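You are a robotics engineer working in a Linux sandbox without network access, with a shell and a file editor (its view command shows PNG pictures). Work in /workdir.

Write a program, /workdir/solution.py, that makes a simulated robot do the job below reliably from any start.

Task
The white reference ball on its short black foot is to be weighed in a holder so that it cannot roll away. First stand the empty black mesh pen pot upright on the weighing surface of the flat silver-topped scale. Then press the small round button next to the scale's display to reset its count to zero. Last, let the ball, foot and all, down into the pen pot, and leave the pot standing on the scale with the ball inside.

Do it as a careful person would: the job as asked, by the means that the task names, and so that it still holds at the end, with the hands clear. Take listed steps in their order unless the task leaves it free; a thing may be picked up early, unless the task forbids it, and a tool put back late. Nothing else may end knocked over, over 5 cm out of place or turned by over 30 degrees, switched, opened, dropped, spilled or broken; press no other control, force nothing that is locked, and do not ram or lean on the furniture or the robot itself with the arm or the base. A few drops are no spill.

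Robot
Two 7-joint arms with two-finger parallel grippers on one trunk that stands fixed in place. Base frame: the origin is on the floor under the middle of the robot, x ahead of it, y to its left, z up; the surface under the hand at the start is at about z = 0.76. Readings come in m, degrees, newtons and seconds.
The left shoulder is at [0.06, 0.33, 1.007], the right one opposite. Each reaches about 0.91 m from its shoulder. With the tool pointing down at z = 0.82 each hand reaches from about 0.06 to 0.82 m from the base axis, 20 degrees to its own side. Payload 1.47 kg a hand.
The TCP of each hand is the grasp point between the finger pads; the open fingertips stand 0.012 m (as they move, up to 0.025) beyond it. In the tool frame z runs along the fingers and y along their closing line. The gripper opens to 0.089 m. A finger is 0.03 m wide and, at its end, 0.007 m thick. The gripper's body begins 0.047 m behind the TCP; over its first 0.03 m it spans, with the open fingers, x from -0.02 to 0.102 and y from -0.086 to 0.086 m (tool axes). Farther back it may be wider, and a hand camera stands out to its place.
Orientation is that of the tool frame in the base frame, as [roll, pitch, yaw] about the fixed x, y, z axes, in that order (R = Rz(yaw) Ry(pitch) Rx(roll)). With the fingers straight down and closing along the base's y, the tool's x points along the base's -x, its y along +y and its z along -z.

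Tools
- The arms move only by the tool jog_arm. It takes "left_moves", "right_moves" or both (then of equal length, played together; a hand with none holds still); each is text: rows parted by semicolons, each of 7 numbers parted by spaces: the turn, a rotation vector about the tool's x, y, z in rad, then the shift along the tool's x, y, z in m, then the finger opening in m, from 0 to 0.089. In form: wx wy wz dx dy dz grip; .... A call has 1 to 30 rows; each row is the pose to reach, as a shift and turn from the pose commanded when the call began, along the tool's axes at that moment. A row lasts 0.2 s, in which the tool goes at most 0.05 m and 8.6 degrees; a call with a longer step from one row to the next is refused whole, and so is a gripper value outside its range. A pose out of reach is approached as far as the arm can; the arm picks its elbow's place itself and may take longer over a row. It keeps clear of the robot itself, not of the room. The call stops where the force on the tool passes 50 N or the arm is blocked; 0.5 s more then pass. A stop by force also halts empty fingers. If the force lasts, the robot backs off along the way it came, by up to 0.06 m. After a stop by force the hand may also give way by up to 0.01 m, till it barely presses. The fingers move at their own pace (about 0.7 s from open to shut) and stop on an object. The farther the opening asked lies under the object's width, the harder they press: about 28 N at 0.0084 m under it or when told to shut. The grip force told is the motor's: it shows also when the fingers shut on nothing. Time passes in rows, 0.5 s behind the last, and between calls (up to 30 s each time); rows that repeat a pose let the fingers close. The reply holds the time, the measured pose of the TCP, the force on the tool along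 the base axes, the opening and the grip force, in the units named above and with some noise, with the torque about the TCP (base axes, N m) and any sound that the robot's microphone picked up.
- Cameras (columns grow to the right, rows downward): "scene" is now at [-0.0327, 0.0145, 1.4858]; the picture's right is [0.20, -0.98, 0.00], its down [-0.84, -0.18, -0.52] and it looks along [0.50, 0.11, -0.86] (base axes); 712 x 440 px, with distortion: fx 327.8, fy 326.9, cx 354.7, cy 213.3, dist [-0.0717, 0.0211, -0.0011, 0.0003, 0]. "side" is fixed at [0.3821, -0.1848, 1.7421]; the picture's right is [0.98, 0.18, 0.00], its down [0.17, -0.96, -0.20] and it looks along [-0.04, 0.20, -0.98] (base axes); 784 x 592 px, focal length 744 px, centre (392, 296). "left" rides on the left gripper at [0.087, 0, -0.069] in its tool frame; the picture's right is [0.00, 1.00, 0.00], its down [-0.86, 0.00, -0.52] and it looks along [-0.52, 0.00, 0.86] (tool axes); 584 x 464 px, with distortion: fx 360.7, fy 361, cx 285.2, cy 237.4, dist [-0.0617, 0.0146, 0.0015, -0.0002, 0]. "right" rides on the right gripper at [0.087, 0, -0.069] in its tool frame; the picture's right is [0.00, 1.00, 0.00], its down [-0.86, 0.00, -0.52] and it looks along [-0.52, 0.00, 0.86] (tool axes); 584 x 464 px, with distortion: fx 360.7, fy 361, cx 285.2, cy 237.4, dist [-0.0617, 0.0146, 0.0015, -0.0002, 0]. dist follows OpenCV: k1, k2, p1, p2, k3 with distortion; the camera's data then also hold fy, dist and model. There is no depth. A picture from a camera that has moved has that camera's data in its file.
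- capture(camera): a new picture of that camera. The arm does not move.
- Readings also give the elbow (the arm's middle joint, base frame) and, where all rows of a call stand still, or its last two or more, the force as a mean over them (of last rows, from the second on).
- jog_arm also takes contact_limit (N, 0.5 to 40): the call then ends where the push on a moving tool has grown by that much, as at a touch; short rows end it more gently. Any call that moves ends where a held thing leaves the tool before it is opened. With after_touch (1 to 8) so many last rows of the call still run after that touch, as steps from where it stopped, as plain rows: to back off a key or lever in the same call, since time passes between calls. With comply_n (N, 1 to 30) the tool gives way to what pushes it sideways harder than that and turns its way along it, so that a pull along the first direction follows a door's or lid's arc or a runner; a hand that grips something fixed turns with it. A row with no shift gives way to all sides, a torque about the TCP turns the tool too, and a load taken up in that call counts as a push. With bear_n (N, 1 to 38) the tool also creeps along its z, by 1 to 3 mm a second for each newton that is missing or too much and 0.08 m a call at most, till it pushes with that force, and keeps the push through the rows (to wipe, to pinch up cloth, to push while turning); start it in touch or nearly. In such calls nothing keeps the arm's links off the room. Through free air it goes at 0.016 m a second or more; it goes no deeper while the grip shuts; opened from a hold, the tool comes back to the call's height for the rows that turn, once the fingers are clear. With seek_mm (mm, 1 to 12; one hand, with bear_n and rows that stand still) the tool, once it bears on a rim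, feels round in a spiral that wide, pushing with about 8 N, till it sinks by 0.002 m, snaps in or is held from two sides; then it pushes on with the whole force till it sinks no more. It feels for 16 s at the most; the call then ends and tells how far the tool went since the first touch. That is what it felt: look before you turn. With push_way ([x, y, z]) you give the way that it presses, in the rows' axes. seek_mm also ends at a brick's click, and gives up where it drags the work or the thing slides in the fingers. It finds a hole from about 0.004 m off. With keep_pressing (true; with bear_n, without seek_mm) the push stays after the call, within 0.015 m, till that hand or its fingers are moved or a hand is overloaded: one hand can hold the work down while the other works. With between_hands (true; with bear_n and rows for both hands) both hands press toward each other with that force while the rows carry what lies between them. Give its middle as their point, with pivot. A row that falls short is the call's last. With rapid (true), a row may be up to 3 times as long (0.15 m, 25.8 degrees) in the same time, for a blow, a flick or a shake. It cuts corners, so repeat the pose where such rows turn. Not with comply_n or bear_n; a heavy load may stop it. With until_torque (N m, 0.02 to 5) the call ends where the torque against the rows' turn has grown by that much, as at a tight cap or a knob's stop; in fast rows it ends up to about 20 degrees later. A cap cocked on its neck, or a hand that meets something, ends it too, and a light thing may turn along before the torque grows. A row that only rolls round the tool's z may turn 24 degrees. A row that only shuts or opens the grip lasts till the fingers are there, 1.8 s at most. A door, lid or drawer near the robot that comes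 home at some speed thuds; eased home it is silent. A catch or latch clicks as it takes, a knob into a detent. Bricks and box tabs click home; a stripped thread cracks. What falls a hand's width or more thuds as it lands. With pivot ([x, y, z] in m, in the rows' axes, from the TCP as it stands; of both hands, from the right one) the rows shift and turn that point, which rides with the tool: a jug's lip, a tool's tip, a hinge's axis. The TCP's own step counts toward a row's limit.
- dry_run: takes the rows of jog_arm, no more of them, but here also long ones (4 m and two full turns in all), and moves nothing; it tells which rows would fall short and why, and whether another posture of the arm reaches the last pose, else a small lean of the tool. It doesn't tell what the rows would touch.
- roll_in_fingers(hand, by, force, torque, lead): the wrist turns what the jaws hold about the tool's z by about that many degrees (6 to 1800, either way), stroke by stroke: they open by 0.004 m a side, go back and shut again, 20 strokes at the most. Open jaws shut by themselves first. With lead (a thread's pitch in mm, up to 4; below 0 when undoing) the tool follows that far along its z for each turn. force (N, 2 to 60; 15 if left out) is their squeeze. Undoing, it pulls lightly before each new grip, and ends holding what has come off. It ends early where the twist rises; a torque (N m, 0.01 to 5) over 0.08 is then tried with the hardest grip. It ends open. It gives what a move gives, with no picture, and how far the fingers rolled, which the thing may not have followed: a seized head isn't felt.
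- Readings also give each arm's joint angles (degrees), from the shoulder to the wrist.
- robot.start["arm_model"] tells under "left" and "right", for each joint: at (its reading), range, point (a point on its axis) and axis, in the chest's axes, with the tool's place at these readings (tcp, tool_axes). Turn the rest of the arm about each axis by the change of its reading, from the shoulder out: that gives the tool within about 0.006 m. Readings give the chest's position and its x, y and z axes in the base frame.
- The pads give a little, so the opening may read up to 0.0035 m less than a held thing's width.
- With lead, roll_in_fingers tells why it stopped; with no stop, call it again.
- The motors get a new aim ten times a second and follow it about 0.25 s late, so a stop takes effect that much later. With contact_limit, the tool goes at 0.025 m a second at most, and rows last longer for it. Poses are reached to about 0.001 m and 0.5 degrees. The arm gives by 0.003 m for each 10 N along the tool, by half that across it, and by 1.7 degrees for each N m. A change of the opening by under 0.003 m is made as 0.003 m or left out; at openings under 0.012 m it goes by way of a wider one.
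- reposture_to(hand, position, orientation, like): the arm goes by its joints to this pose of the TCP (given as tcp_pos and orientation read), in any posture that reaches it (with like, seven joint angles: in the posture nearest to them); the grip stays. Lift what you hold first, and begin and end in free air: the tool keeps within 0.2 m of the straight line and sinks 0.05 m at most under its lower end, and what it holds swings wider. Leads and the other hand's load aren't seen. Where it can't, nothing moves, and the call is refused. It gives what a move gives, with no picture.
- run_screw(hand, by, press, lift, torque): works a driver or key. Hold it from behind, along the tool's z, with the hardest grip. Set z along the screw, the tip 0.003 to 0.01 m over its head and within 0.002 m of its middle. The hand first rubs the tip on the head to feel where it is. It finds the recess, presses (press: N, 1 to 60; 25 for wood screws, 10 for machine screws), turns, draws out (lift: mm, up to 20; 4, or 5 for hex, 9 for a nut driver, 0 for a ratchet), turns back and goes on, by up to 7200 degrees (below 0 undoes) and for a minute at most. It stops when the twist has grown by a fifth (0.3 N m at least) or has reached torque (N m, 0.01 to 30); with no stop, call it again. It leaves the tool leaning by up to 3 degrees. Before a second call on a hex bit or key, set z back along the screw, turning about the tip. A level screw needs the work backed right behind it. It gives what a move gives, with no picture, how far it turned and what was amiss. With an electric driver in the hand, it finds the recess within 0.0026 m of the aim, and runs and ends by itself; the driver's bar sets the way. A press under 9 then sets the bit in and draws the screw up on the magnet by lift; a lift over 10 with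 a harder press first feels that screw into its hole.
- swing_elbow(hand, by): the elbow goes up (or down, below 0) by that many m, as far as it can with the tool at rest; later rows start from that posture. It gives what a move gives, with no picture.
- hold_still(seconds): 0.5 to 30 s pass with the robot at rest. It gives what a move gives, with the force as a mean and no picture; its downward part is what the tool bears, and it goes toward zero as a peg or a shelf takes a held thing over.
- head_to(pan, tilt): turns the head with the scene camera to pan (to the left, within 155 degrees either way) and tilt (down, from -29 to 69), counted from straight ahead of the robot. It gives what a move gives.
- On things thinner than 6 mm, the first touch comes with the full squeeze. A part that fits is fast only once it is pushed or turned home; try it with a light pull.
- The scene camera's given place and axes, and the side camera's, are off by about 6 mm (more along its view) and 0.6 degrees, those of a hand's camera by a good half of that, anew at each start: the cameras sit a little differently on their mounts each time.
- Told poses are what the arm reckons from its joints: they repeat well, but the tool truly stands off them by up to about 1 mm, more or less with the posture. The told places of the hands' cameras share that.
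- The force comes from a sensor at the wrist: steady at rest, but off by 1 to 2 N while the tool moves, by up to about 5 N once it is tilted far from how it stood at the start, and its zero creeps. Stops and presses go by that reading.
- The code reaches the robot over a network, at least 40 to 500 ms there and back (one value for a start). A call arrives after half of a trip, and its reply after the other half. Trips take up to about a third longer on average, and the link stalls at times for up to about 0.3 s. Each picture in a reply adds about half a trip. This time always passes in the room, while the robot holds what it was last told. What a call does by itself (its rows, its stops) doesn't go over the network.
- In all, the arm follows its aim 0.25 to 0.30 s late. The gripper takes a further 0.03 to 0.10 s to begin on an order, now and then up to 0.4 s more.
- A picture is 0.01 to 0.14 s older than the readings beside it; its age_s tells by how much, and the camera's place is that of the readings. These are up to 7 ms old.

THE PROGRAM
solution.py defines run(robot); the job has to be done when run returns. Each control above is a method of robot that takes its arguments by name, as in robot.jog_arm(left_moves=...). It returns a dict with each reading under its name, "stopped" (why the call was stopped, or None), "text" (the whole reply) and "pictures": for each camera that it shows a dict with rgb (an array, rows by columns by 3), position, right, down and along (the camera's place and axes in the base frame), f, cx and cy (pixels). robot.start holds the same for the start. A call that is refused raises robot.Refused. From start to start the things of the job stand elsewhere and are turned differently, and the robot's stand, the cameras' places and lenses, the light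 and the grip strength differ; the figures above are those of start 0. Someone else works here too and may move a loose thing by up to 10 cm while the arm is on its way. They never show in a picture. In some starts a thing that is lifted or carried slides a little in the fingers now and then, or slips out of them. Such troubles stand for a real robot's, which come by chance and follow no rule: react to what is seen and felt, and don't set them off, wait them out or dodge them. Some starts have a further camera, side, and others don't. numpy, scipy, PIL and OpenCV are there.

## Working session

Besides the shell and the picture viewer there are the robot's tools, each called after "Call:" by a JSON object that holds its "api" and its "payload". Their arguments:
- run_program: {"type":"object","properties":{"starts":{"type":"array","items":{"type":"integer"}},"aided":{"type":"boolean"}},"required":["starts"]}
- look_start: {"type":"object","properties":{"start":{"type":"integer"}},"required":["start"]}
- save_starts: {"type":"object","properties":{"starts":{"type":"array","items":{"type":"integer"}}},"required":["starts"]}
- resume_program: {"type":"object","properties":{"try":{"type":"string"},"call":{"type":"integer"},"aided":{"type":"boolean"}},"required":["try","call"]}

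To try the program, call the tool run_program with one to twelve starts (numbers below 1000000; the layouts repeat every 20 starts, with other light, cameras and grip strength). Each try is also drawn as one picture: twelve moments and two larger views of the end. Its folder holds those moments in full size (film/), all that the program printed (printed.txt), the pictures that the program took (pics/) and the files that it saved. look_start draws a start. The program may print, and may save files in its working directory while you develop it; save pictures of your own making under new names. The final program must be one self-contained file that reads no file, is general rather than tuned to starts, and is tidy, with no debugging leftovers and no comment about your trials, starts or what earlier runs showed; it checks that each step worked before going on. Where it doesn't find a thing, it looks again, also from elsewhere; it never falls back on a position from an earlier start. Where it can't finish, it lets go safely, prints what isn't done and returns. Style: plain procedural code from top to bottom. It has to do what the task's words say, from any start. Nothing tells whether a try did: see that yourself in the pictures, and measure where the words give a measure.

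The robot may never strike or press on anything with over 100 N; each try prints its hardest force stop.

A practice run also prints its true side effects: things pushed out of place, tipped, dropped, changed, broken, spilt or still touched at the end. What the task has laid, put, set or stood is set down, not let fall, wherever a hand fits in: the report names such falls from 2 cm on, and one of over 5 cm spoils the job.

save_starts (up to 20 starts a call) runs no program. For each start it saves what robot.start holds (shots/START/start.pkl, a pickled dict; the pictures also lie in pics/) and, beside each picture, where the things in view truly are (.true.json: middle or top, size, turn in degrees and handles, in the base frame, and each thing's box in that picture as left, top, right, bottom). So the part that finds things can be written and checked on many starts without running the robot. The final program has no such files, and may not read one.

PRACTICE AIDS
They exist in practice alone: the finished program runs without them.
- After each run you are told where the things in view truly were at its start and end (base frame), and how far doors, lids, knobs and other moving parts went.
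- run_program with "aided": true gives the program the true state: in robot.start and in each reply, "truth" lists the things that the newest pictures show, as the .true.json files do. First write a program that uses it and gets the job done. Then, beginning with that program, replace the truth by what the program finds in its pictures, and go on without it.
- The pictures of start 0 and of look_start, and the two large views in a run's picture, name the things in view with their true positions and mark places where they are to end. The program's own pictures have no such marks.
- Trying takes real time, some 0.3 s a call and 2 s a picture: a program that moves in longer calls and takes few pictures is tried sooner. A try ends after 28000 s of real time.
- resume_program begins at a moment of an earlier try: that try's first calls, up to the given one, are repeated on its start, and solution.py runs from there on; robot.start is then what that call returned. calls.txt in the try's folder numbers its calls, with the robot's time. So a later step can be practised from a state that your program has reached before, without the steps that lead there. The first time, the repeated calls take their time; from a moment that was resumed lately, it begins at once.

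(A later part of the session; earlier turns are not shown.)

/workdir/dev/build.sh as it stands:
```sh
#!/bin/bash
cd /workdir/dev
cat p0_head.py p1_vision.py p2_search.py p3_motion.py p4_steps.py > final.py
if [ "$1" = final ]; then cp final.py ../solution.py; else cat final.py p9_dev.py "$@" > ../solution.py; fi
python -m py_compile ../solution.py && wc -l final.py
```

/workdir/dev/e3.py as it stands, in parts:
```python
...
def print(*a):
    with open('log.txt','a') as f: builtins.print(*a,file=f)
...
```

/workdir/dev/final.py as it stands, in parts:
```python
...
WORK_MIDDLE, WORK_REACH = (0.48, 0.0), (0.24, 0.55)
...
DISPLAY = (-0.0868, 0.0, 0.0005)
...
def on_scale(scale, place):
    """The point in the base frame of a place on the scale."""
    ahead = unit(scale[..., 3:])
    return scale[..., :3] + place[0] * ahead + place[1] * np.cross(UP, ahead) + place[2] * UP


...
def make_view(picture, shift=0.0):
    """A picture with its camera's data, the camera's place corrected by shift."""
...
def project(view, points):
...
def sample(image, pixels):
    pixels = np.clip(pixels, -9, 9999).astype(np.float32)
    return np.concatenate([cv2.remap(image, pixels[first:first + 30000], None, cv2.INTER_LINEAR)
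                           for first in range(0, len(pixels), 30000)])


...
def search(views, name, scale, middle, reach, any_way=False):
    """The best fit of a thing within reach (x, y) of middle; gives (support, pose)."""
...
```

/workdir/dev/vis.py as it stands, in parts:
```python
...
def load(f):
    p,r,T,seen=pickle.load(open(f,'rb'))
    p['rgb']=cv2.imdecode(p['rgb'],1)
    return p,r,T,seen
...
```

```bash
cd /workdir; sed -n '/>>> stand_pot/,/>>> zero_scale/p' runs/029_start654323/log.txt | grep -v "look \|search scale" | sed -e 's/ j \[[^]]*\]//' | cut -c1-190 | head -90
python - <<'E'
import re,glob,numpy as np
B={'pot':[],'ball':[]}
for f in sorted(glob.glob('/workdir/runs/018_*/log.txt')+glob.glob('/workdir/runs/029_*/log.txt')):
    L=[l for l in open(f)]
    for name in B:
        idx=[i for i,l in enumerate(L) if f'search {name} 1 ' in l]
        for a,b in zip(idx[::2],idx[1::2]):
            B[name].append((max(float(re.search(r'fit ([-\d.]+)',L[i])[1]) for i in (a,b)),f.split('/')[-2]))
for k in B: print(k,sorted(B[k])[:8])
E
```

```text
   8.1 >>> stand_pot
  20.7 move r [ 0.3628 -0.4355  0.9597] [ 0.  0. -0.] miss [-0.4  0.  -0.3] lim None F [0.3, -0.1, 0.1] w 0.0888 
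  22.4 move r [ 0.3627 -0.3454  0.9601] [-0. -0. -0.] miss [-0.5  0.1  0.1] lim None F [0.0, 0.2, 0.2] w 0.0888 
  22.4   search pot 2 0.05 False fit 0.52 [ 0.4034 -0.3902  0.76    0.      0.      1.    ] err [-0.6 -1.2 -0. ] tilt 0/0 0.9s
  22.4 <<< inspect True
  22.4 <<< plan_grasp [ 0.4034 -0.3902  0.828   0.     -0.     -0.    ]
  25.4 move r [ 0.4048 -0.3913  0.9499] [ 0.  0. -0.] miss [ 1.4 -1.1 -0.1] lim None F [-0.1, -0.1, -0.4] w 0.0888 
  26.4 move r [ 0.4025 -0.3895  0.9177] [-0.  0.  0.] miss [-0.9  0.7 -0.3] lim None F [-0.1, 0.0, 0.2] w 0.0888 
  26.4   confirm pot fit 0.47 moved [0.5 0.6] err [-0.  -0.7 -0. ] tilt 0/0
  27.9 move r [ 0.4041 -0.3897  0.8873] [0. 0. 0.] miss [ 0.1 -0.  -0.7] lim None F [-0.3, 0.0, -0.4] w 0.0888 
  27.9   confirm pot fit 0.41 moved [0.3 0.3] err [ 0.3 -0.4 -0. ] tilt 0/0
  29.4 move r [ 0.4041 -0.3892  0.8856] [-0. -0. -0.] miss [-0.2  0.2  0.6] lim None F [-0.4, 0.0, -0.4] w 0.0888 
  32.5 move r [ 0.4045 -0.3891  0.8281] [-0.  0. -0.] miss [0.2 0.3 0.1] lim 4 F [0.0, 0.2, 0.1] w 0.0888 
  33.9 fingers right 0.068 0.078 25.4
  33.9 <<< grip [ 0.0005 -0.0005  0.0683 -0.0017  0.0035 -1.    ]
  33.9 <<< depth_in_hand -0.0014999999999999944
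  35.7 move r [ 0.4041 -0.3889  0.8587] [ 0. -0.  0.] miss [-0.6  0.2  0.4] lim None F [-0.1, 0.0, -0.9] w 0.078 
  38.9 move r [ 0.5393 -0.2005  0.8584] [ 0.  0. -0.] miss [0.4 1.1 0.1] lim None F [-1.2, -0.6, 4.2] w 0.0784 
  38.9    TRUTH pen pot [0.537, -0.2, 0.809] tilt 0
  38.9 <<< depth_in_hand 0.030500000000000034
  38.9 >>> set_down
  40.4 move r [ 0.5396 -0.2004  0.8584] [0. 0. 0.] miss [ 0.3  0.1 78.4] lim 3 F [0.4, 0.5, 1.1] w 0.0784 FALSE stopped in row 2 (right hand): the force on the tool changed by as much as was
  41.8 fingers right 0.089 0.0888 0.0
  43.4 move r [ 0.539  -0.2019  0.9186] [0. 0. 0.] miss [-0.5  0.   0. ] lim None F [-0.1, 0.4, 0.0] w 0.0888 
  44.4 move r [ 0.5383 -0.2018  0.9499] [0. 0. 0.] miss [-0.7  0.1 -0.1] lim None F [-0.4, 0.5, 0.0] w 0.0888 
  46.4 move r [ 0.3606 -0.2205  1.0997] [ 0. -0.  0.] miss [ 0.6 -0.5 -0.3] lim None F [-0.2, -0.2, 0.1] w 0.0888 
  46.4   search pot 1 (0.24, 0.55) False fit 0.09 [0.6034 0.541  0.76   0.     0.     1.    ] err [ 66.4 742.   -0. ] tilt 0/0 2.6s
  46.4   search pot 1 (0.24, 0.55) False fit 0.62 [ 0.5351 -0.2028  0.76    0.      0.      1.    ] err [-1.9 -1.8 -0. ] tilt 0/0 2.2s
  46.4 >>> stand_pot
  57.4 move r [ 0.4954 -0.247   0.9592] [-0.  0.  0.] miss [ 0.3  0.8 -0.8] lim None F [0.0, 0.3, -0.3] w 0.0888 
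  59.4 move r [ 0.494  -0.158   0.9609] [ 0. -0.  0.] miss [-1.1 -0.2  0.9] lim None F [-0.2, -0.1, -0.1] w 0.0888 
  59.4   search pot 2 0.05 False fit 0.53 [ 0.5366 -0.2016  0.76    0.      0.      1.    ] err [-0.4 -0.6 -0. ] tilt 0/0 1.6s
  59.4 <<< inspect True
  59.4 <<< plan_grasp [ 0.5366 -0.2016  0.828   0.     -0.     -0.    ]
  62.5 move r [ 0.5375 -0.2019  0.9501] [ 0. -0. -0.] miss [ 0.9 -0.3  0.1] lim None F [0.1, 0.1, -0.1] w 0.0888 
  63.4 move r [ 0.5365 -0.202   0.918 ] [ 0. -0.  0.] miss [-0.1 -0.4  0. ] lim None F [0.3, 0.0, 0.2] w 0.0888 
  63.4    TRUTH pen pot [0.545, -0.261, 0.809] tilt 0
  63.4   confirm pot fit -0.06 moved [-18.8 -21.4] err [-27.3  38.   -0. ] tilt 0/0
  63.4 <<< grip None
  64.9 move r [ 0.5361 -0.2009  0.9494] [0. 0. 0.] miss [-0.4  1.1 -0.6] lim None F [-0.2, 0.1, -0.4] w 0.0888 
  66.9 move r [ 0.3602 -0.22    1.1002] [ 0. -0.  0.] miss [0.2 0.  0.2] lim None F [-0.4, 0.1, -0.2] w 0.0888 
  68.3 REPOSTURE right [55.3, -34.5, -24.3, 122.8, -13.6, 89.1, -145.0] [31.0, -30.9, -7.7, 123.3, -4.2, 87.0, -155.5] None
  68.3    TRUTH pen pot [0.55, -0.295, 0.809] tilt 0
  68.3   search pot 1 (0.24, 0.55) False fit 0.09 [0.6038 0.5419 0.76   0.     0.     1.    ] err [ 53.8 836.9  -0. ] tilt 0/0 5.9s
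  68.3   search pot 1 (0.24, 0.55) False fit 0.55 [ 0.5493 -0.2971  0.76    0.      0.      1.    ] err [-0.7 -2.1 -0. ] tilt 0/0 4.1s
  68.3 >>> stand_pot
  80.5 move r [ 0.5089 -0.3427  0.9591] [-0.  0.  0.] miss [-0.4 -0.6 -0.9] lim None F [0.1, -0.4, 0.0] w 0.0888 
  82.2 move r [ 0.509  -0.251   0.9602] [ 0.  0. -0.] miss [-0.3  1.1  0.2] lim None F [0.1, 0.1, -0.2] w 0.0888 
  82.2   search pot 2 0.05 False fit 0.52 [ 0.5499 -0.2962  0.76    0.      0.      1.    ] err [-0.1 -1.2 -0. ] tilt 0/0 0.8s
  82.2 <<< inspect True
  82.2 <<< plan_grasp [ 0.5499 -0.2962  0.828   0.     -0.     -0.    ]
  86.3 move r [ 0.5505 -0.2964  0.9498] [ 0.  0. -0.] miss [ 0.6 -0.2 -0.2] lim None F [0.0, 0.1, 0.2] w 0.0888 
  87.2 move r [ 0.5496 -0.2967  0.9181] [-0. -0. -0.] miss [-0.3 -0.5  0.1] lim None F [-0.4, -0.2, -0.1] w 0.0888 
  87.2   confirm pot fit 0.47 moved [0.3 0.1] err [ 0.2 -1.1 -0. ] tilt 0/0
  88.7 move r [ 0.5504 -0.2955  0.8879] [0. 0. 0.] miss [ 0.2  0.6 -0.1] lim None F [-0.1, 0.0, 0.0] w 0.0888 
  88.7   confirm pot fit 0.42 moved [0.3 0.4] err [ 0.5 -0.7 -0. ] tilt 0/0
  90.2 move r [ 0.5505 -0.2958  0.8849] [ 0. -0. -0.] miss [ 0.  -0.1 -0.1] lim None F [0.1, -0.1, 0.0] w 0.0888 
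  93.2 move r [ 0.5505 -0.2956  0.8283] [ 0.  0. -0.] miss [0.  0.1 0.3] lim 4 F [-0.1, -0.2, 0.0] w 0.0888 
  94.6 fingers right 0.068 0.0784 26.2
  94.6 <<< grip [ 0.0002  0.0004  0.0687  0.0017 -0.0052 -1.    ]
  94.6 <<< depth_in_hand -0.0014999999999999944
  96.4 move r [ 0.55  -0.296  0.858] [-0.  0. -0.] miss [-0.8 -0.3 -0.7] lim None F [-0.3, -0.3, -1.5] w 0.0784 
  97.4 move r [ 0.539  -0.2957  0.8589] [-0.  0. -0.] miss [ 0.7 -0.   0.2] lim None F [0.0, -0.1, -0.9] w 0.0784 
  99.2 move r [ 0.5385 -0.2031  0.8593] [ 0. -0. -0.] miss [-0.3 -1.   0.6] lim None F [0.2, -0.3, -1.0] w 0.0784 
  99.2    TRUTH pen pot [0.538, -0.201, 0.839] tilt 1
  99.2 <<< depth_in_hand -0.000999999999999994
  99.2   confirm scale fit 0.55 moved [1.2 0.2] err [ 1.9 -1.9  0. ] tilt 90/0
 106.9 move r [ 0.5391 -0.0513  0.8584] [ 0. -0. -0.] miss [-0.8  0.6 -0.9] lim 3 F [0.0, -0.2, -1.1] w 0.0784 
 106.9    TRUTH pen pot [0.538, -0.051, 0.839] tilt 1
 106.9   confirm scale fit 0.48 moved [-0.5  0.1] err [ 1.4 -1.8  0. ] tilt 90/0
 106.9 >>> set_down
 109.5 move r [ 0.5389 -0.0507  0.8471] [ 0. -0. -0.] miss [-0.2  0.6 67.1] lim 3 F [-0.3, -0.1, 0.1] w 0.0784 FALSE stopped in row 6 (right hand): the force on the tool changed by as much a
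 110.9 fingers right 0.089 0.0888 0.0
 112.5 move r [ 0.5389 -0.0508  0.907 ] [ 0. -0. -0.] miss [ 0.2  0.  -0.1] lim None F [0.1, -0.2, -0.1] w 0.0888 
 113.6 move r [ 0.5382 -0.0507  0.9502] [ 0. -0. -0.] miss [-0.7  0.1  0.2] lim None F [-0.1, -0.3, -0.3] w 0.0888 
 116.2 move r [ 0.3611 -0.2199  1.1005] [-0. -0. -0.] miss [1.1 0.1 0.5] lim None F [0.1, 0.4, 0.2] w 0.0888 
 118.4 REPOSTURE right [99.1, -55.6, -43.5, 119.7, -36.0, 104.0, -118.8] [31.2, -30.6, -7.8, 123.0, -4.2, 87.2, -155.1] None
 118.4    TRUTH pen pot [0.538, -0.051, 0.827] tilt 0
 118.4   search pot 1 (0.24, 0.55) False fit 0.30 [ 0.5396 -0.05    0.778   0.      0.      1.    ] err [1.6 1.  0. ] tilt 0/0 2.2s
 118.4   search pot 1 (0.24, 0.55) False fit 0.35 [ 0.5364 -0.0537  0.778   0.      0.      1.    ] err [-1.6 -2.7  0. ] tilt 0/0 2.1s
 118.4 >>> zero_scale
pot [(0.21, '029_start300112'), (0.22, '018_start50'), (0.24, '018_start42'), (0.24, '029_start5033'), (0.26, '029_start300112'), (0.27, '018_start50'), (0.27, '029_start654323'), (0.28, '018_start42')]
ball [(0.45, '018_start49'), (0.45, '029_start77779'), (0.46, '018_start39'), (0.47, '018_start45'), (0.47, '018_start50'), (0.48, '018_start42'), (0.48, '029_start102'), (0.48, '029_start5033')]
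```

```bash
cd /workdir/dev && ./build.sh final; md5sum ../solution.py
```

```text
902 final.py
9d03639736bdf1042790c460215d6dab  ../solution.py
```

Call:
{"api": "run_program", "payload": {"starts": [112,213,3314,4415,55516,66617,777718,888819,920,10021,431002,250063], "aided": false}}

```text
start 112: the program ran to its end; ended at 157 s after 100 calls; force stops 0; side effects: none; picture: runs/030_start112/film.png
truly, at the start (base frame, m): pen pot middle [0.57, -0.342, 0.809], turned -164.0 degrees; bench scale pan top [0.588, 0.0, 0.778], turned -90.0 degrees; bench scale tare button middle [0.484, -0.055, 0.779], slid to -0.0 (shut 0.0, open 0.002); reference sphere middle [0.539, 0.29, 0.789], turned 109.0 degrees; bench scale middle [0.57, 0.0, 0.769], turned -90.0 degrees
truly, at the end (base frame, m): pen pot middle [0.583, 0.0, 0.827], turned -165.0 degrees; bench scale pan top [0.588, 0.0, 0.778], turned -90.0 degrees; bench scale tare button middle [0.484, -0.055, 0.779], slid to -0.0 (shut 0.0, open 0.002); reference sphere middle [0.583, -0.004, 0.811], turned 106.0 degrees; bench scale middle [0.57, 0.0, 0.769], turned -90.0 degrees
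truly, parts that move: bench scale tare button slides from 0 (shut) to 2 (open) mm: -0 at the start, -0 to 1.5 on the way, -0 at the end; scan button slides from 0 (shut) to 3 (open) mm: -0 at the start, -0 to -0 on the way, -0 at the end
Done: the pot stands on the zeroed scale with the ball inside.

start 213: the program ran to its end; ended at 158 s after 85 calls; force stops 0; side effects: none; picture: runs/030_start213/film.png
truly, at the start (base frame, m): pen pot middle [0.584, -0.208, 0.809], turned -78.0 degrees; bench scale pan top [0.588, -0.05, 0.778], turned -90.0 degrees; bench scale tare button middle [0.484, -0.105, 0.779], slid to -0.0 (shut 0.0, open 0.002); reference sphere middle [0.497, 0.159, 0.789], turned -121.0 degrees; bench scale middle [0.57, -0.05, 0.769], turned -90.0 degrees
truly, at the end (base frame, m): pen pot middle [0.588, -0.05, 0.827], turned -78.0 degrees; bench scale pan top [0.588, -0.05, 0.778], turned -90.0 degrees; bench scale tare button middle [0.484, -0.105, 0.779], slid to -0.0 (shut 0.0, open 0.002); reference sphere middle [0.591, -0.054, 0.811], turned -126.0 degrees; bench scale middle [0.57, -0.05, 0.769], turned -90.0 degrees
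truly, parts that move: bench scale tare button slides from 0 (shut) to 2 (open) mm: -0 at the start, -0 to 1.4 on the way, -0 at the end; scan button slides from 0 (shut) to 3 (open) mm: -0 at the start, -0 to -0 on the way, -0 at the end
Done: the pot stands on the zeroed scale with the ball inside.

start 3314: the program ran to its end; ended at 158 s after 96 calls; force stops 0; side effects: none; picture: runs/030_start3314/film.png
truly, at the start (base frame, m): pen pot middle [0.414, -0.241, 0.809], turned -64.0 degrees; bench scale pan top [0.538, 0.0, 0.778], turned -90.0 degrees; bench scale tare button middle [0.434, -0.055, 0.779], slid to -0.0 (shut 0.0, open 0.002); reference sphere middle [0.376, 0.167, 0.789], turned -56.0 degrees; bench scale middle [0.52, 0.0, 0.769], turned -90.0 degrees; broken bronze impeller middle [0.695, -0.23, 0.774], turned -90.0 degrees
truly, at the end (base frame, m): pen pot middle [0.538, 0.004, 0.827], turned -63.0 degrees; bench scale pan top [0.538, 0.0, 0.778], turned -90.0 degrees; bench scale tare button middle [0.434, -0.055, 0.779], slid to -0.0 (shut 0.0, open 0.002); reference sphere middle [0.54, -0.001, 0.811], turned -38.0 degrees; bench scale middle [0.52, 0.0, 0.769], turned -90.0 degrees
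truly, parts that move: bench scale tare button slides from 0 (shut) to 2 (open) mm: -0 at the start, -0 to 1.5 on the way, -0 at the end; scan button slides from 0 (shut) to 3 (open) mm: -0 at the start, -0 to -0 on the way, -0 at the end
Done: the pot stands on the zeroed scale with the ball inside.

start 4415: the program ran to its end; ended at 126 s after 85 calls; force stops 0; side effects: none; picture: runs/030_start4415/film.png
truly, at the start (base frame, m): pen pot middle [0.472, -0.355, 0.809], turned 59.0 degrees; bench scale pan top [0.538, -0.05, 0.778], turned -90.0 degrees; bench scale tare button middle [0.434, -0.105, 0.779], slid to -0.0 (shut 0.0, open 0.002); reference sphere middle [0.562, 0.193, 0.789], turned 42.0 degrees; bench scale middle [0.52, -0.05, 0.769], turned -90.0 degrees
truly, at the end (base frame, m): pen pot middle [0.538, -0.047, 0.827], turned 59.0 degrees; bench scale pan top [0.538, -0.05, 0.778], turned -90.0 degrees; bench scale tare button middle [0.434, -0.105, 0.779], slid to -0.0 (shut 0.0, open 0.002); reference sphere middle [0.538, -0.048, 0.811], turned 42.0 degrees; bench scale middle [0.52, -0.05, 0.769], turned -90.0 degrees
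truly, parts that move: bench scale tare button slides from 0 (shut) to 2 (open) mm: -0 at the start, -0 to 1.5 on the way, -0 at the end; scan button slides from 0 (shut) to 3 (open) mm: -0 at the start, -0 to -0 on the way, -0 at the end
Done: the pot stands on the zeroed scale with the ball inside.

start 55516: the program ran to its end; ended at 207 s after 148 calls; force stops 0; side effects: none; picture: runs/030_start55516/film.png
truly, at the start (base frame, m): pen pot middle [0.59, -0.33, 0.809], turned 126.0 degrees; bench scale pan top [0.588, -0.05, 0.778], turned -90.0 degrees; bench scale tare button middle [0.484, -0.105, 0.779], slid to -0.0 (shut 0.0, open 0.002); reference sphere middle [0.506, 0.079, 0.789], turned -38.0 degrees
truly, at the end (base frame, m): pen pot middle [0.589, -0.049, 0.827], turned 137.0 degrees; bench scale pan top [0.588, -0.05, 0.778], turned -90.0 degrees; bench scale tare button middle [0.484, -0.105, 0.779], slid to -0.0 (shut 0.0, open 0.002); reference sphere middle [0.582, -0.053, 0.811], turned -61.0 degrees; bench scale middle [0.57, -0.05, 0.769], turned -90.0 degrees
truly, parts that move: bench scale tare button slides from 0 (shut) to 2 (open) mm: -0 at the start, -0 to 1.5 on the way, -0 at the end; scan button slides from 0 (shut) to 3 (open) mm: -0 at the start, -0 to -0 on the way, -0 at the end
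Done: the pot stands on the zeroed scale with the ball inside.

start 66617: the program ran to its end; ended at 151 s after 107 calls; force stops 0; side effects: none; picture: runs/030_start66617/film.png
truly, at the start (base frame, m): pen pot middle [0.432, -0.157, 0.809], turned -44.0 degrees; bench scale pan top [0.488, 0.0, 0.778], turned -90.0 degrees; bench scale tare button middle [0.384, -0.055, 0.779], slid to -0.0 (shut 0.0, open 0.002); reference sphere middle [0.433, 0.27, 0.789], turned 39.0 degrees; bench scale middle [0.47, 0.0, 0.769], turned -90.0 degrees; broken bronze impeller middle [0.645, -0.23, 0.774], turned -90.0 degrees; cast bracket middle [0.65, -0.125, 0.785], turned -70.0 degrees; nylon gear middle [0.65, -0.33, 0.773], turned -90.0 degrees
truly, at the end (base frame, m): pen pot middle [0.487, 0.004, 0.827], turned -45.0 degrees; bench scale pan top [0.488, 0.0, 0.778], turned -90.0 degrees; bench scale tare button middle [0.384, -0.055, 0.779], slid to -0.0 (shut 0.0, open 0.002); reference sphere middle [0.487, 0.004, 0.811], turned 33.0 degrees; bench scale middle [0.47, 0.0, 0.769], turned -90.0 degrees; broken bronze impeller middle [0.645, -0.23, 0.774], turned -90.0 degrees; cast bracket middle [0.65, -0.125, 0.785], turned -70.0 degrees
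truly, parts that move: bench scale tare button slides from 0 (shut) to 2 (open) mm: -0 at the start, -0 to 1.5 on the way, -0 at the end; scan button slides from 0 (shut) to 3 (open) mm: -0 at the start, -0 to -0 on the way, -0 at the end
Done: the pot stands on the zeroed scale with the ball inside.

start 777718: the program ran to its end; ended at 163 s after 97 calls; force stops 0; side effects: none; picture: runs/030_start777718/film.png
truly, at the start (base frame, m): pen pot middle [0.443, -0.165, 0.809], turned 168.0 degrees; bench scale pan top [0.588, 0.05, 0.778], turned -90.0 degrees; bench scale tare button middle [0.484, -0.005, 0.779], slid to -0.0 (shut 0.0, open 0.002); reference sphere middle [0.544, 0.195, 0.789], turned 88.0 degrees; bench scale middle [0.57, 0.05, 0.769], turned -90.0 degrees
truly, at the end (base frame, m): pen pot middle [0.589, 0.047, 0.827], turned 166.0 degrees; bench scale pan top [0.588, 0.05, 0.778], turned -90.0 degrees; bench scale tare button middle [0.484, -0.005, 0.779], slid to -0.0 (shut 0.0, open 0.002); reference sphere middle [0.589, 0.048, 0.811], turned 88.0 degrees; bench scale middle [0.57, 0.05, 0.769], turned -90.0 degrees
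truly, parts that move: bench scale tare button slides from 0 (shut) to 2 (open) mm: -0 at the start, -0 to 1.4 on the way, -0 at the end; scan button slides from 0 (shut) to 3 (open) mm: -0 at the start, -0 to -0 on the way, -0 at the end
Done: the pot stands on the zeroed scale with the ball inside.

start 888819: the program ran to its end; ended at 129 s after 84 calls; force stops 0; side effects: none; picture: runs/030_start888819/film.png
truly, at the start (base frame, m): pen pot middle [0.488, -0.272, 0.809], turned -115.0 degrees; bench scale pan top [0.538, 0.05, 0.778], turned -90.0 degrees; bench scale tare button middle [0.434, -0.005, 0.779], slid to -0.0 (shut 0.0, open 0.002); reference sphere middle [0.603, 0.174, 0.789], turned 27.0 degrees; bench scale middle [0.52, 0.05, 0.769], turned -90.0 degrees
truly, at the end (base frame, m): pen pot middle [0.541, 0.048, 0.827], turned -115.0 degrees; bench scale pan top [0.538, 0.05, 0.778], turned -90.0 degrees; bench scale tare button middle [0.434, -0.005, 0.779], slid to -0.0 (shut 0.0, open 0.002); reference sphere middle [0.542, 0.047, 0.811], turned 31.0 degrees; bench scale middle [0.52, 0.05, 0.769], turned -90.0 degrees
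truly, parts that move: bench scale tare button slides from 0 (shut) to 2 (open) mm: -0 at the start, -0 to 1.5 on the way, -0 at the end; scan button slides from 0 (shut) to 3 (open) mm: -0 at the start, -0 to -0 on the way, -0 at the end
Done: the pot stands on the zeroed scale with the ball inside.

start 920: the program ran to its end; ended at 146 s after 84 calls; force stops 0; side effects: none; picture: runs/030_start920/film.png
truly, at the start (base frame, m): pen pot middle [0.507, -0.192, 0.809], turned -132.0 degrees; bench scale pan top [0.538, 0.0, 0.778], turned -90.0 degrees; bench scale tare button middle [0.434, -0.055, 0.779], slid to -0.0 (shut 0.0, open 0.002); reference sphere middle [0.382, 0.131, 0.789], turned -138.0 degrees; bench scale middle [0.52, 0.0, 0.769], turned -90.0 degrees; broken bronze impeller middle [0.695, -0.23, 0.774], turned -90.0 degrees; cast bracket middle [0.7, -0.125, 0.785], turned -70.0 degrees; nylon gear middle [0.7, -0.33, 0.773], turned -90.0 degrees
truly, at the end (base frame, m): pen pot middle [0.541, 0.003, 0.827], turned -135.0 degrees; bench scale pan top [0.538, 0.0, 0.778], turned -90.0 degrees; bench scale tare button middle [0.434, -0.055, 0.779], slid to -0.0 (shut 0.0, open 0.002); reference sphere middle [0.541, 0.003, 0.811], turned -139.0 degrees; bench scale middle [0.52, 0.0, 0.769], turned -90.0 degrees
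truly, parts that move: bench scale tare button slides from 0 (shut) to 2 (open) mm: -0 at the start, -0 to 1.5 on the way, -0 at the end; scan button slides from 0 (shut) to 3 (open) mm: -0 at the start, -0 to -0 on the way, -0 at the end
Done: the pot stands on the zeroed scale with the ball inside.

start 10021: the program ran to its end; ended at 123 s after 85 calls; force stops 0; side effects: none; picture: runs/030_start10021/film.png
truly, at the start (base frame, m): pen pot middle [0.493, -0.311, 0.809], turned 174.0 degrees; bench scale pan top [0.488, -0.05, 0.778], turned -90.0 degrees; bench scale tare button middle [0.384, -0.105, 0.779], slid to -0.0 (shut 0.0, open 0.002); reference sphere middle [0.462, 0.14, 0.789], turned -124.0 degrees; bench scale middle [0.47, -0.05, 0.769], turned -90.0 degrees; broken bronze impeller middle [0.645, -0.28, 0.774], turned -90.0 degrees; cast bracket middle [0.65, -0.175, 0.785], turned -70.0 degrees; nylon gear middle [0.65, -0.38, 0.773], turned -90.0 degrees
truly, at the end (base frame, m): pen pot middle [0.484, -0.048, 0.827], turned 174.0 degrees; bench scale pan top [0.488, -0.05, 0.778], turned -90.0 degrees; bench scale tare button middle [0.384, -0.105, 0.779], slid to -0.0 (shut 0.0, open 0.002); reference sphere middle [0.486, -0.051, 0.811], turned -123.0 degrees; bench scale middle [0.47, -0.05, 0.769], turned -90.0 degrees; cast bracket middle [0.65, -0.175, 0.785], turned -70.0 degrees; broken bronze impeller middle [0.645, -0.28, 0.774], turned -90.0 degrees
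truly, parts that move: bench scale tare button slides from 0 (shut) to 2 (open) mm: -0 at the start, -0 to 1.5 on the way, -0 at the end; scan button slides from 0 (shut) to 3 (open) mm: -0 at the start, -0 to -0 on the way, -0 at the end
Done: the pot stands on the zeroed scale with the ball inside.

start 431002: the program ran to its end; ended at 139 s after 85 calls; force stops 0; side effects: none; picture: runs/030_start431002/film.png
truly, at the start (base frame, m): pen pot middle [0.404, -0.27, 0.809], turned -164.0 degrees; bench scale pan top [0.538, -0.05, 0.778], turned -90.0 degrees; bench scale tare button middle [0.434, -0.105, 0.779], slid to -0.0 (shut 0.0, open 0.002); reference sphere middle [0.608, 0.363, 0.789], turned 156.0 degrees; bench scale middle [0.52, -0.05, 0.769], turned -90.0 degrees
truly, at the end (base frame, m): pen pot middle [0.538, -0.049, 0.827], turned -163.0 degrees; bench scale pan top [0.538, -0.05, 0.778], turned -90.0 degrees; bench scale tare button middle [0.434, -0.105, 0.779], slid to -0.0 (shut 0.0, open 0.002); reference sphere middle [0.537, -0.049, 0.811], turned 155.0 degrees; bench scale middle [0.52, -0.05, 0.769], turned -90.0 degrees
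truly, parts that move: bench scale tare button slides from 0 (shut) to 2 (open) mm: -0 at the start, -0 to 1.4 on the way, -0 at the end; scan button slides from 0 (shut) to 3 (open) mm: -0 at the start, -0 to -0 on the way, -0 at the end
Done: the pot stands on the zeroed scale with the ball inside.

start 250063: the program ran to its end; ended at 128 s after 87 calls; force stops 0; side effects: none; picture: runs/030_start250063/film.png
truly, at the start (base frame, m): pen pot middle [0.404, -0.389, 0.809], turned 132.0 degrees; bench scale pan top [0.538, -0.05, 0.778], turned -90.0 degrees; bench scale tare button middle [0.434, -0.105, 0.779], slid to -0.0 (shut 0.0, open 0.002); reference sphere middle [0.553, 0.321, 0.789], turned 37.0 degrees; bench scale middle [0.52, -0.05, 0.769], turned -90.0 degrees; target plate middle [0.76, 0.0, 0.764], turned -90.0 degrees
truly, at the end (base frame, m): pen pot middle [0.541, -0.052, 0.827], turned 132.0 degrees; bench scale pan top [0.538, -0.05, 0.778], turned -90.0 degrees; bench scale tare button middle [0.434, -0.105, 0.779], slid to -0.0 (shut 0.0, open 0.002); reference sphere middle [0.541, -0.052, 0.811], turned 34.0 degrees; bench scale middle [0.52, -0.05, 0.769], turned -90.0 degrees
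truly, parts that move: bench scale tare button slides from 0 (shut) to 2 (open) mm: -0 at the start, -0 to 1.5 on the way, -0 at the end; scan button slides from 0 (shut) to 3 (open) mm: -0 at the start, -0 to -0 on the way, -0 at the end
Done: the pot stands on the zeroed scale with the ball inside.
```

```bash
cd /workdir; cat > dev/disp.py <<'E'
import sys,glob,json,os,re
exec(open('/workdir/dev/final.py').read())
from PIL import Image
run=sys.argv[1]; tiles=[]
def view(f):
    j=json.load(open(f[:-4]+'.json')); j['rgb']=np.array(Image.open(f).convert('RGB')); return make_view(j)
for d in sorted(glob.glob(f'/workdir/runs/{run}_*')):
    fs=sorted(f for f in glob.glob(d+'/pics/*.png') if re.search(r'_(left|right)\.png',f))
    row=[]
    for f in fs[-3:-1]:
        v=view(f); fit,p=search([v],'scale',None,WORK_MIDDLE,(0.14,0.1))
        a,c=np.meshgrid(np.arange(14,-14,-0.4),np.arange(34,-34,-0.4),indexing='ij')
        pts=on_scale(p,(DISPLAY[0]+a[...,None]/1000,c[...,None]/1000,DISPLAY[2]))
        row.append(sample(v['rgb'],project(v,pts)).astype(np.uint8))
    t=np.vstack([np.full((18,340,3),255,np.uint8),np.hstack(row)]); cv2.putText(t,d.split('start')[1],(3,14),0,0.5,(0,0,0),1)
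    tiles.append(np.pad(t,((2,2),(3,3),(0,0)),constant_values=255))
while len(tiles)%3: tiles.append(tiles[0]*0)
Image.fromarray(np.vstack([np.hstack(tiles[i:i+3]) for i in range(0,len(tiles),3)])).save(f'/workdir/tmp/disp_{run}.png')
E
python dev/disp.py 030
cat > dev/seq.py <<'E'
import sys,glob,json,re,numpy as np
for d in sorted(glob.glob(f'/workdir/runs/{sys.argv[1]}_*')):
    n=len(open(d+'/calls.txt').readlines())
    if n<92: continue
    out=[]
    for f in sorted(glob.glob(d+'/pics/*.json')):
        m=re.search(r'(\d+)_(left|right)\.json',f)
        if not m or m[1]=='000': continue
        p=json.load(open(f))['position']
        if p[2]>1.08: 
            if not out or out[-1]!='|': out.append('|')
        else: out.append(f'{m[2][0]}{m[1]}({p[0]+.087:.2f},{p[1]:.2f},{p[2]-.069:.2f})')
    print(d.split('/')[-1],n,' '.join(out))
E
python dev/seq.py 030
```

```text
030_start112 100 | r013(0.53,-0.39,0.96) r015(0.53,-0.30,0.96) r020(0.57,-0.34,0.92) r022(0.57,-0.34,0.89) | r031(0.59,-0.38,0.96) r033(0.59,-0.29,0.96) r038(0.62,-0.34,0.92) r040(0.63,-0.34,0.89) r045(0.63,-0.34,0.83) r052(0.59,-0.15,0.86) | r070(0.46,-0.06,0.87) l078(0.48,0.17,0.98) | l084(0.49,0.33,0.96) l086(0.50,0.24,0.96) l090(0.54,0.29,0.89) l093(0.54,0.29,0.85) l097(0.54,0.29,0.82) l102(0.58,0.15,0.85) l105(0.58,-0.00,0.95) | l118(0.62,0.00,0.99)
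030_start3314 96 | r013(0.37,-0.29,0.96) r015(0.37,-0.20,0.96) r020(0.41,-0.24,0.92) | r027(0.38,-0.36,0.96) r029(0.38,-0.27,0.96) r034(0.42,-0.31,0.92) r036(0.42,-0.31,0.89) r041(0.42,-0.31,0.83) r046(0.54,-0.15,0.86) | r062(0.41,-0.06,0.87) l070(0.44,0.17,0.98) | l076(0.34,0.21,0.96) l078(0.34,0.13,0.96) l083(0.38,0.17,0.89) l085(0.38,0.17,0.86) l092(0.38,0.17,0.82) l096(0.54,0.15,0.85) l100(0.53,-0.00,0.95) | l113(0.58,0.00,0.99)
030_start55516 148 | r013(0.55,-0.37,0.96) r015(0.55,-0.28,0.96) r019(0.59,-0.33,0.92) r022(0.59,-0.33,0.89) | r031(0.62,-0.40,0.96) r033(0.63,-0.31,0.96) r038(0.67,-0.36,0.92) r040(0.67,-0.36,0.89) r045(0.67,-0.36,0.83) r051(0.59,-0.20,0.86) | r063(0.56,-0.24,0.96) r065(0.56,-0.15,0.96) r070(0.60,-0.20,0.92) r072(0.60,-0.20,0.89) r077(0.60,-0.20,0.83) r082(0.59,-0.20,0.86) | r098(0.46,-0.11,0.87) l105(0.49,0.12,0.98) | l111(0.47,0.12,0.96) l113(0.47,0.03,0.96) l117(0.51,0.08,0.89) l119(0.51,0.08,0.85) l124(0.51,0.08,0.82) | l136(0.47,0.12,0.96) l138(0.47,0.03,0.96) l142(0.51,0.08,0.89) l144(0.51,0.08,0.86) l149(0.51,0.08,0.82) l153(0.59,0.10,0.85) l156(0.59,-0.05,0.95) | l170(0.63,-0.05,0.99)
030_start66617 107 | r014(0.39,-0.20,0.96) r016(0.39,-0.11,0.96) r020(0.43,-0.16,0.92) r023(0.43,-0.16,0.89) r028(0.43,-0.16,0.83) r032(0.49,-0.15,0.86) | r043(0.45,-0.20,0.96) r045(0.45,-0.11,0.96) r049(0.49,-0.15,0.92) r052(0.49,-0.15,0.89) r057(0.49,-0.15,0.83) r060(0.49,-0.15,0.86) | r076(0.37,-0.06,0.87) l083(0.38,0.17,0.98) | l090(0.39,0.32,0.96) l092(0.39,0.23,0.96) l096(0.43,0.27,0.89) l098(0.43,0.27,0.86) l103(0.43,0.27,0.82) l108(0.49,0.15,0.85) l111(0.49,0.00,0.96) | l125(0.53,0.00,0.99)
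030_start777718 97 | r014(0.40,-0.21,0.96) r016(0.40,-0.12,0.96) r021(0.44,-0.16,0.92) | r028(0.47,-0.28,0.96) r030(0.47,-0.19,0.96) r035(0.51,-0.23,0.92) r037(0.51,-0.23,0.89) r042(0.51,-0.23,0.83) r047(0.59,-0.10,0.86) | r063(0.46,-0.01,0.87) l071(0.48,0.22,0.98) | l079(0.50,0.24,0.96) l081(0.50,0.15,0.96) l085(0.54,0.19,0.88) l088(0.54,0.19,0.85) l092(0.54,0.19,0.82) l097(0.59,0.20,0.85) l100(0.59,0.05,0.95) | l114(0.63,0.05,0.99)
```

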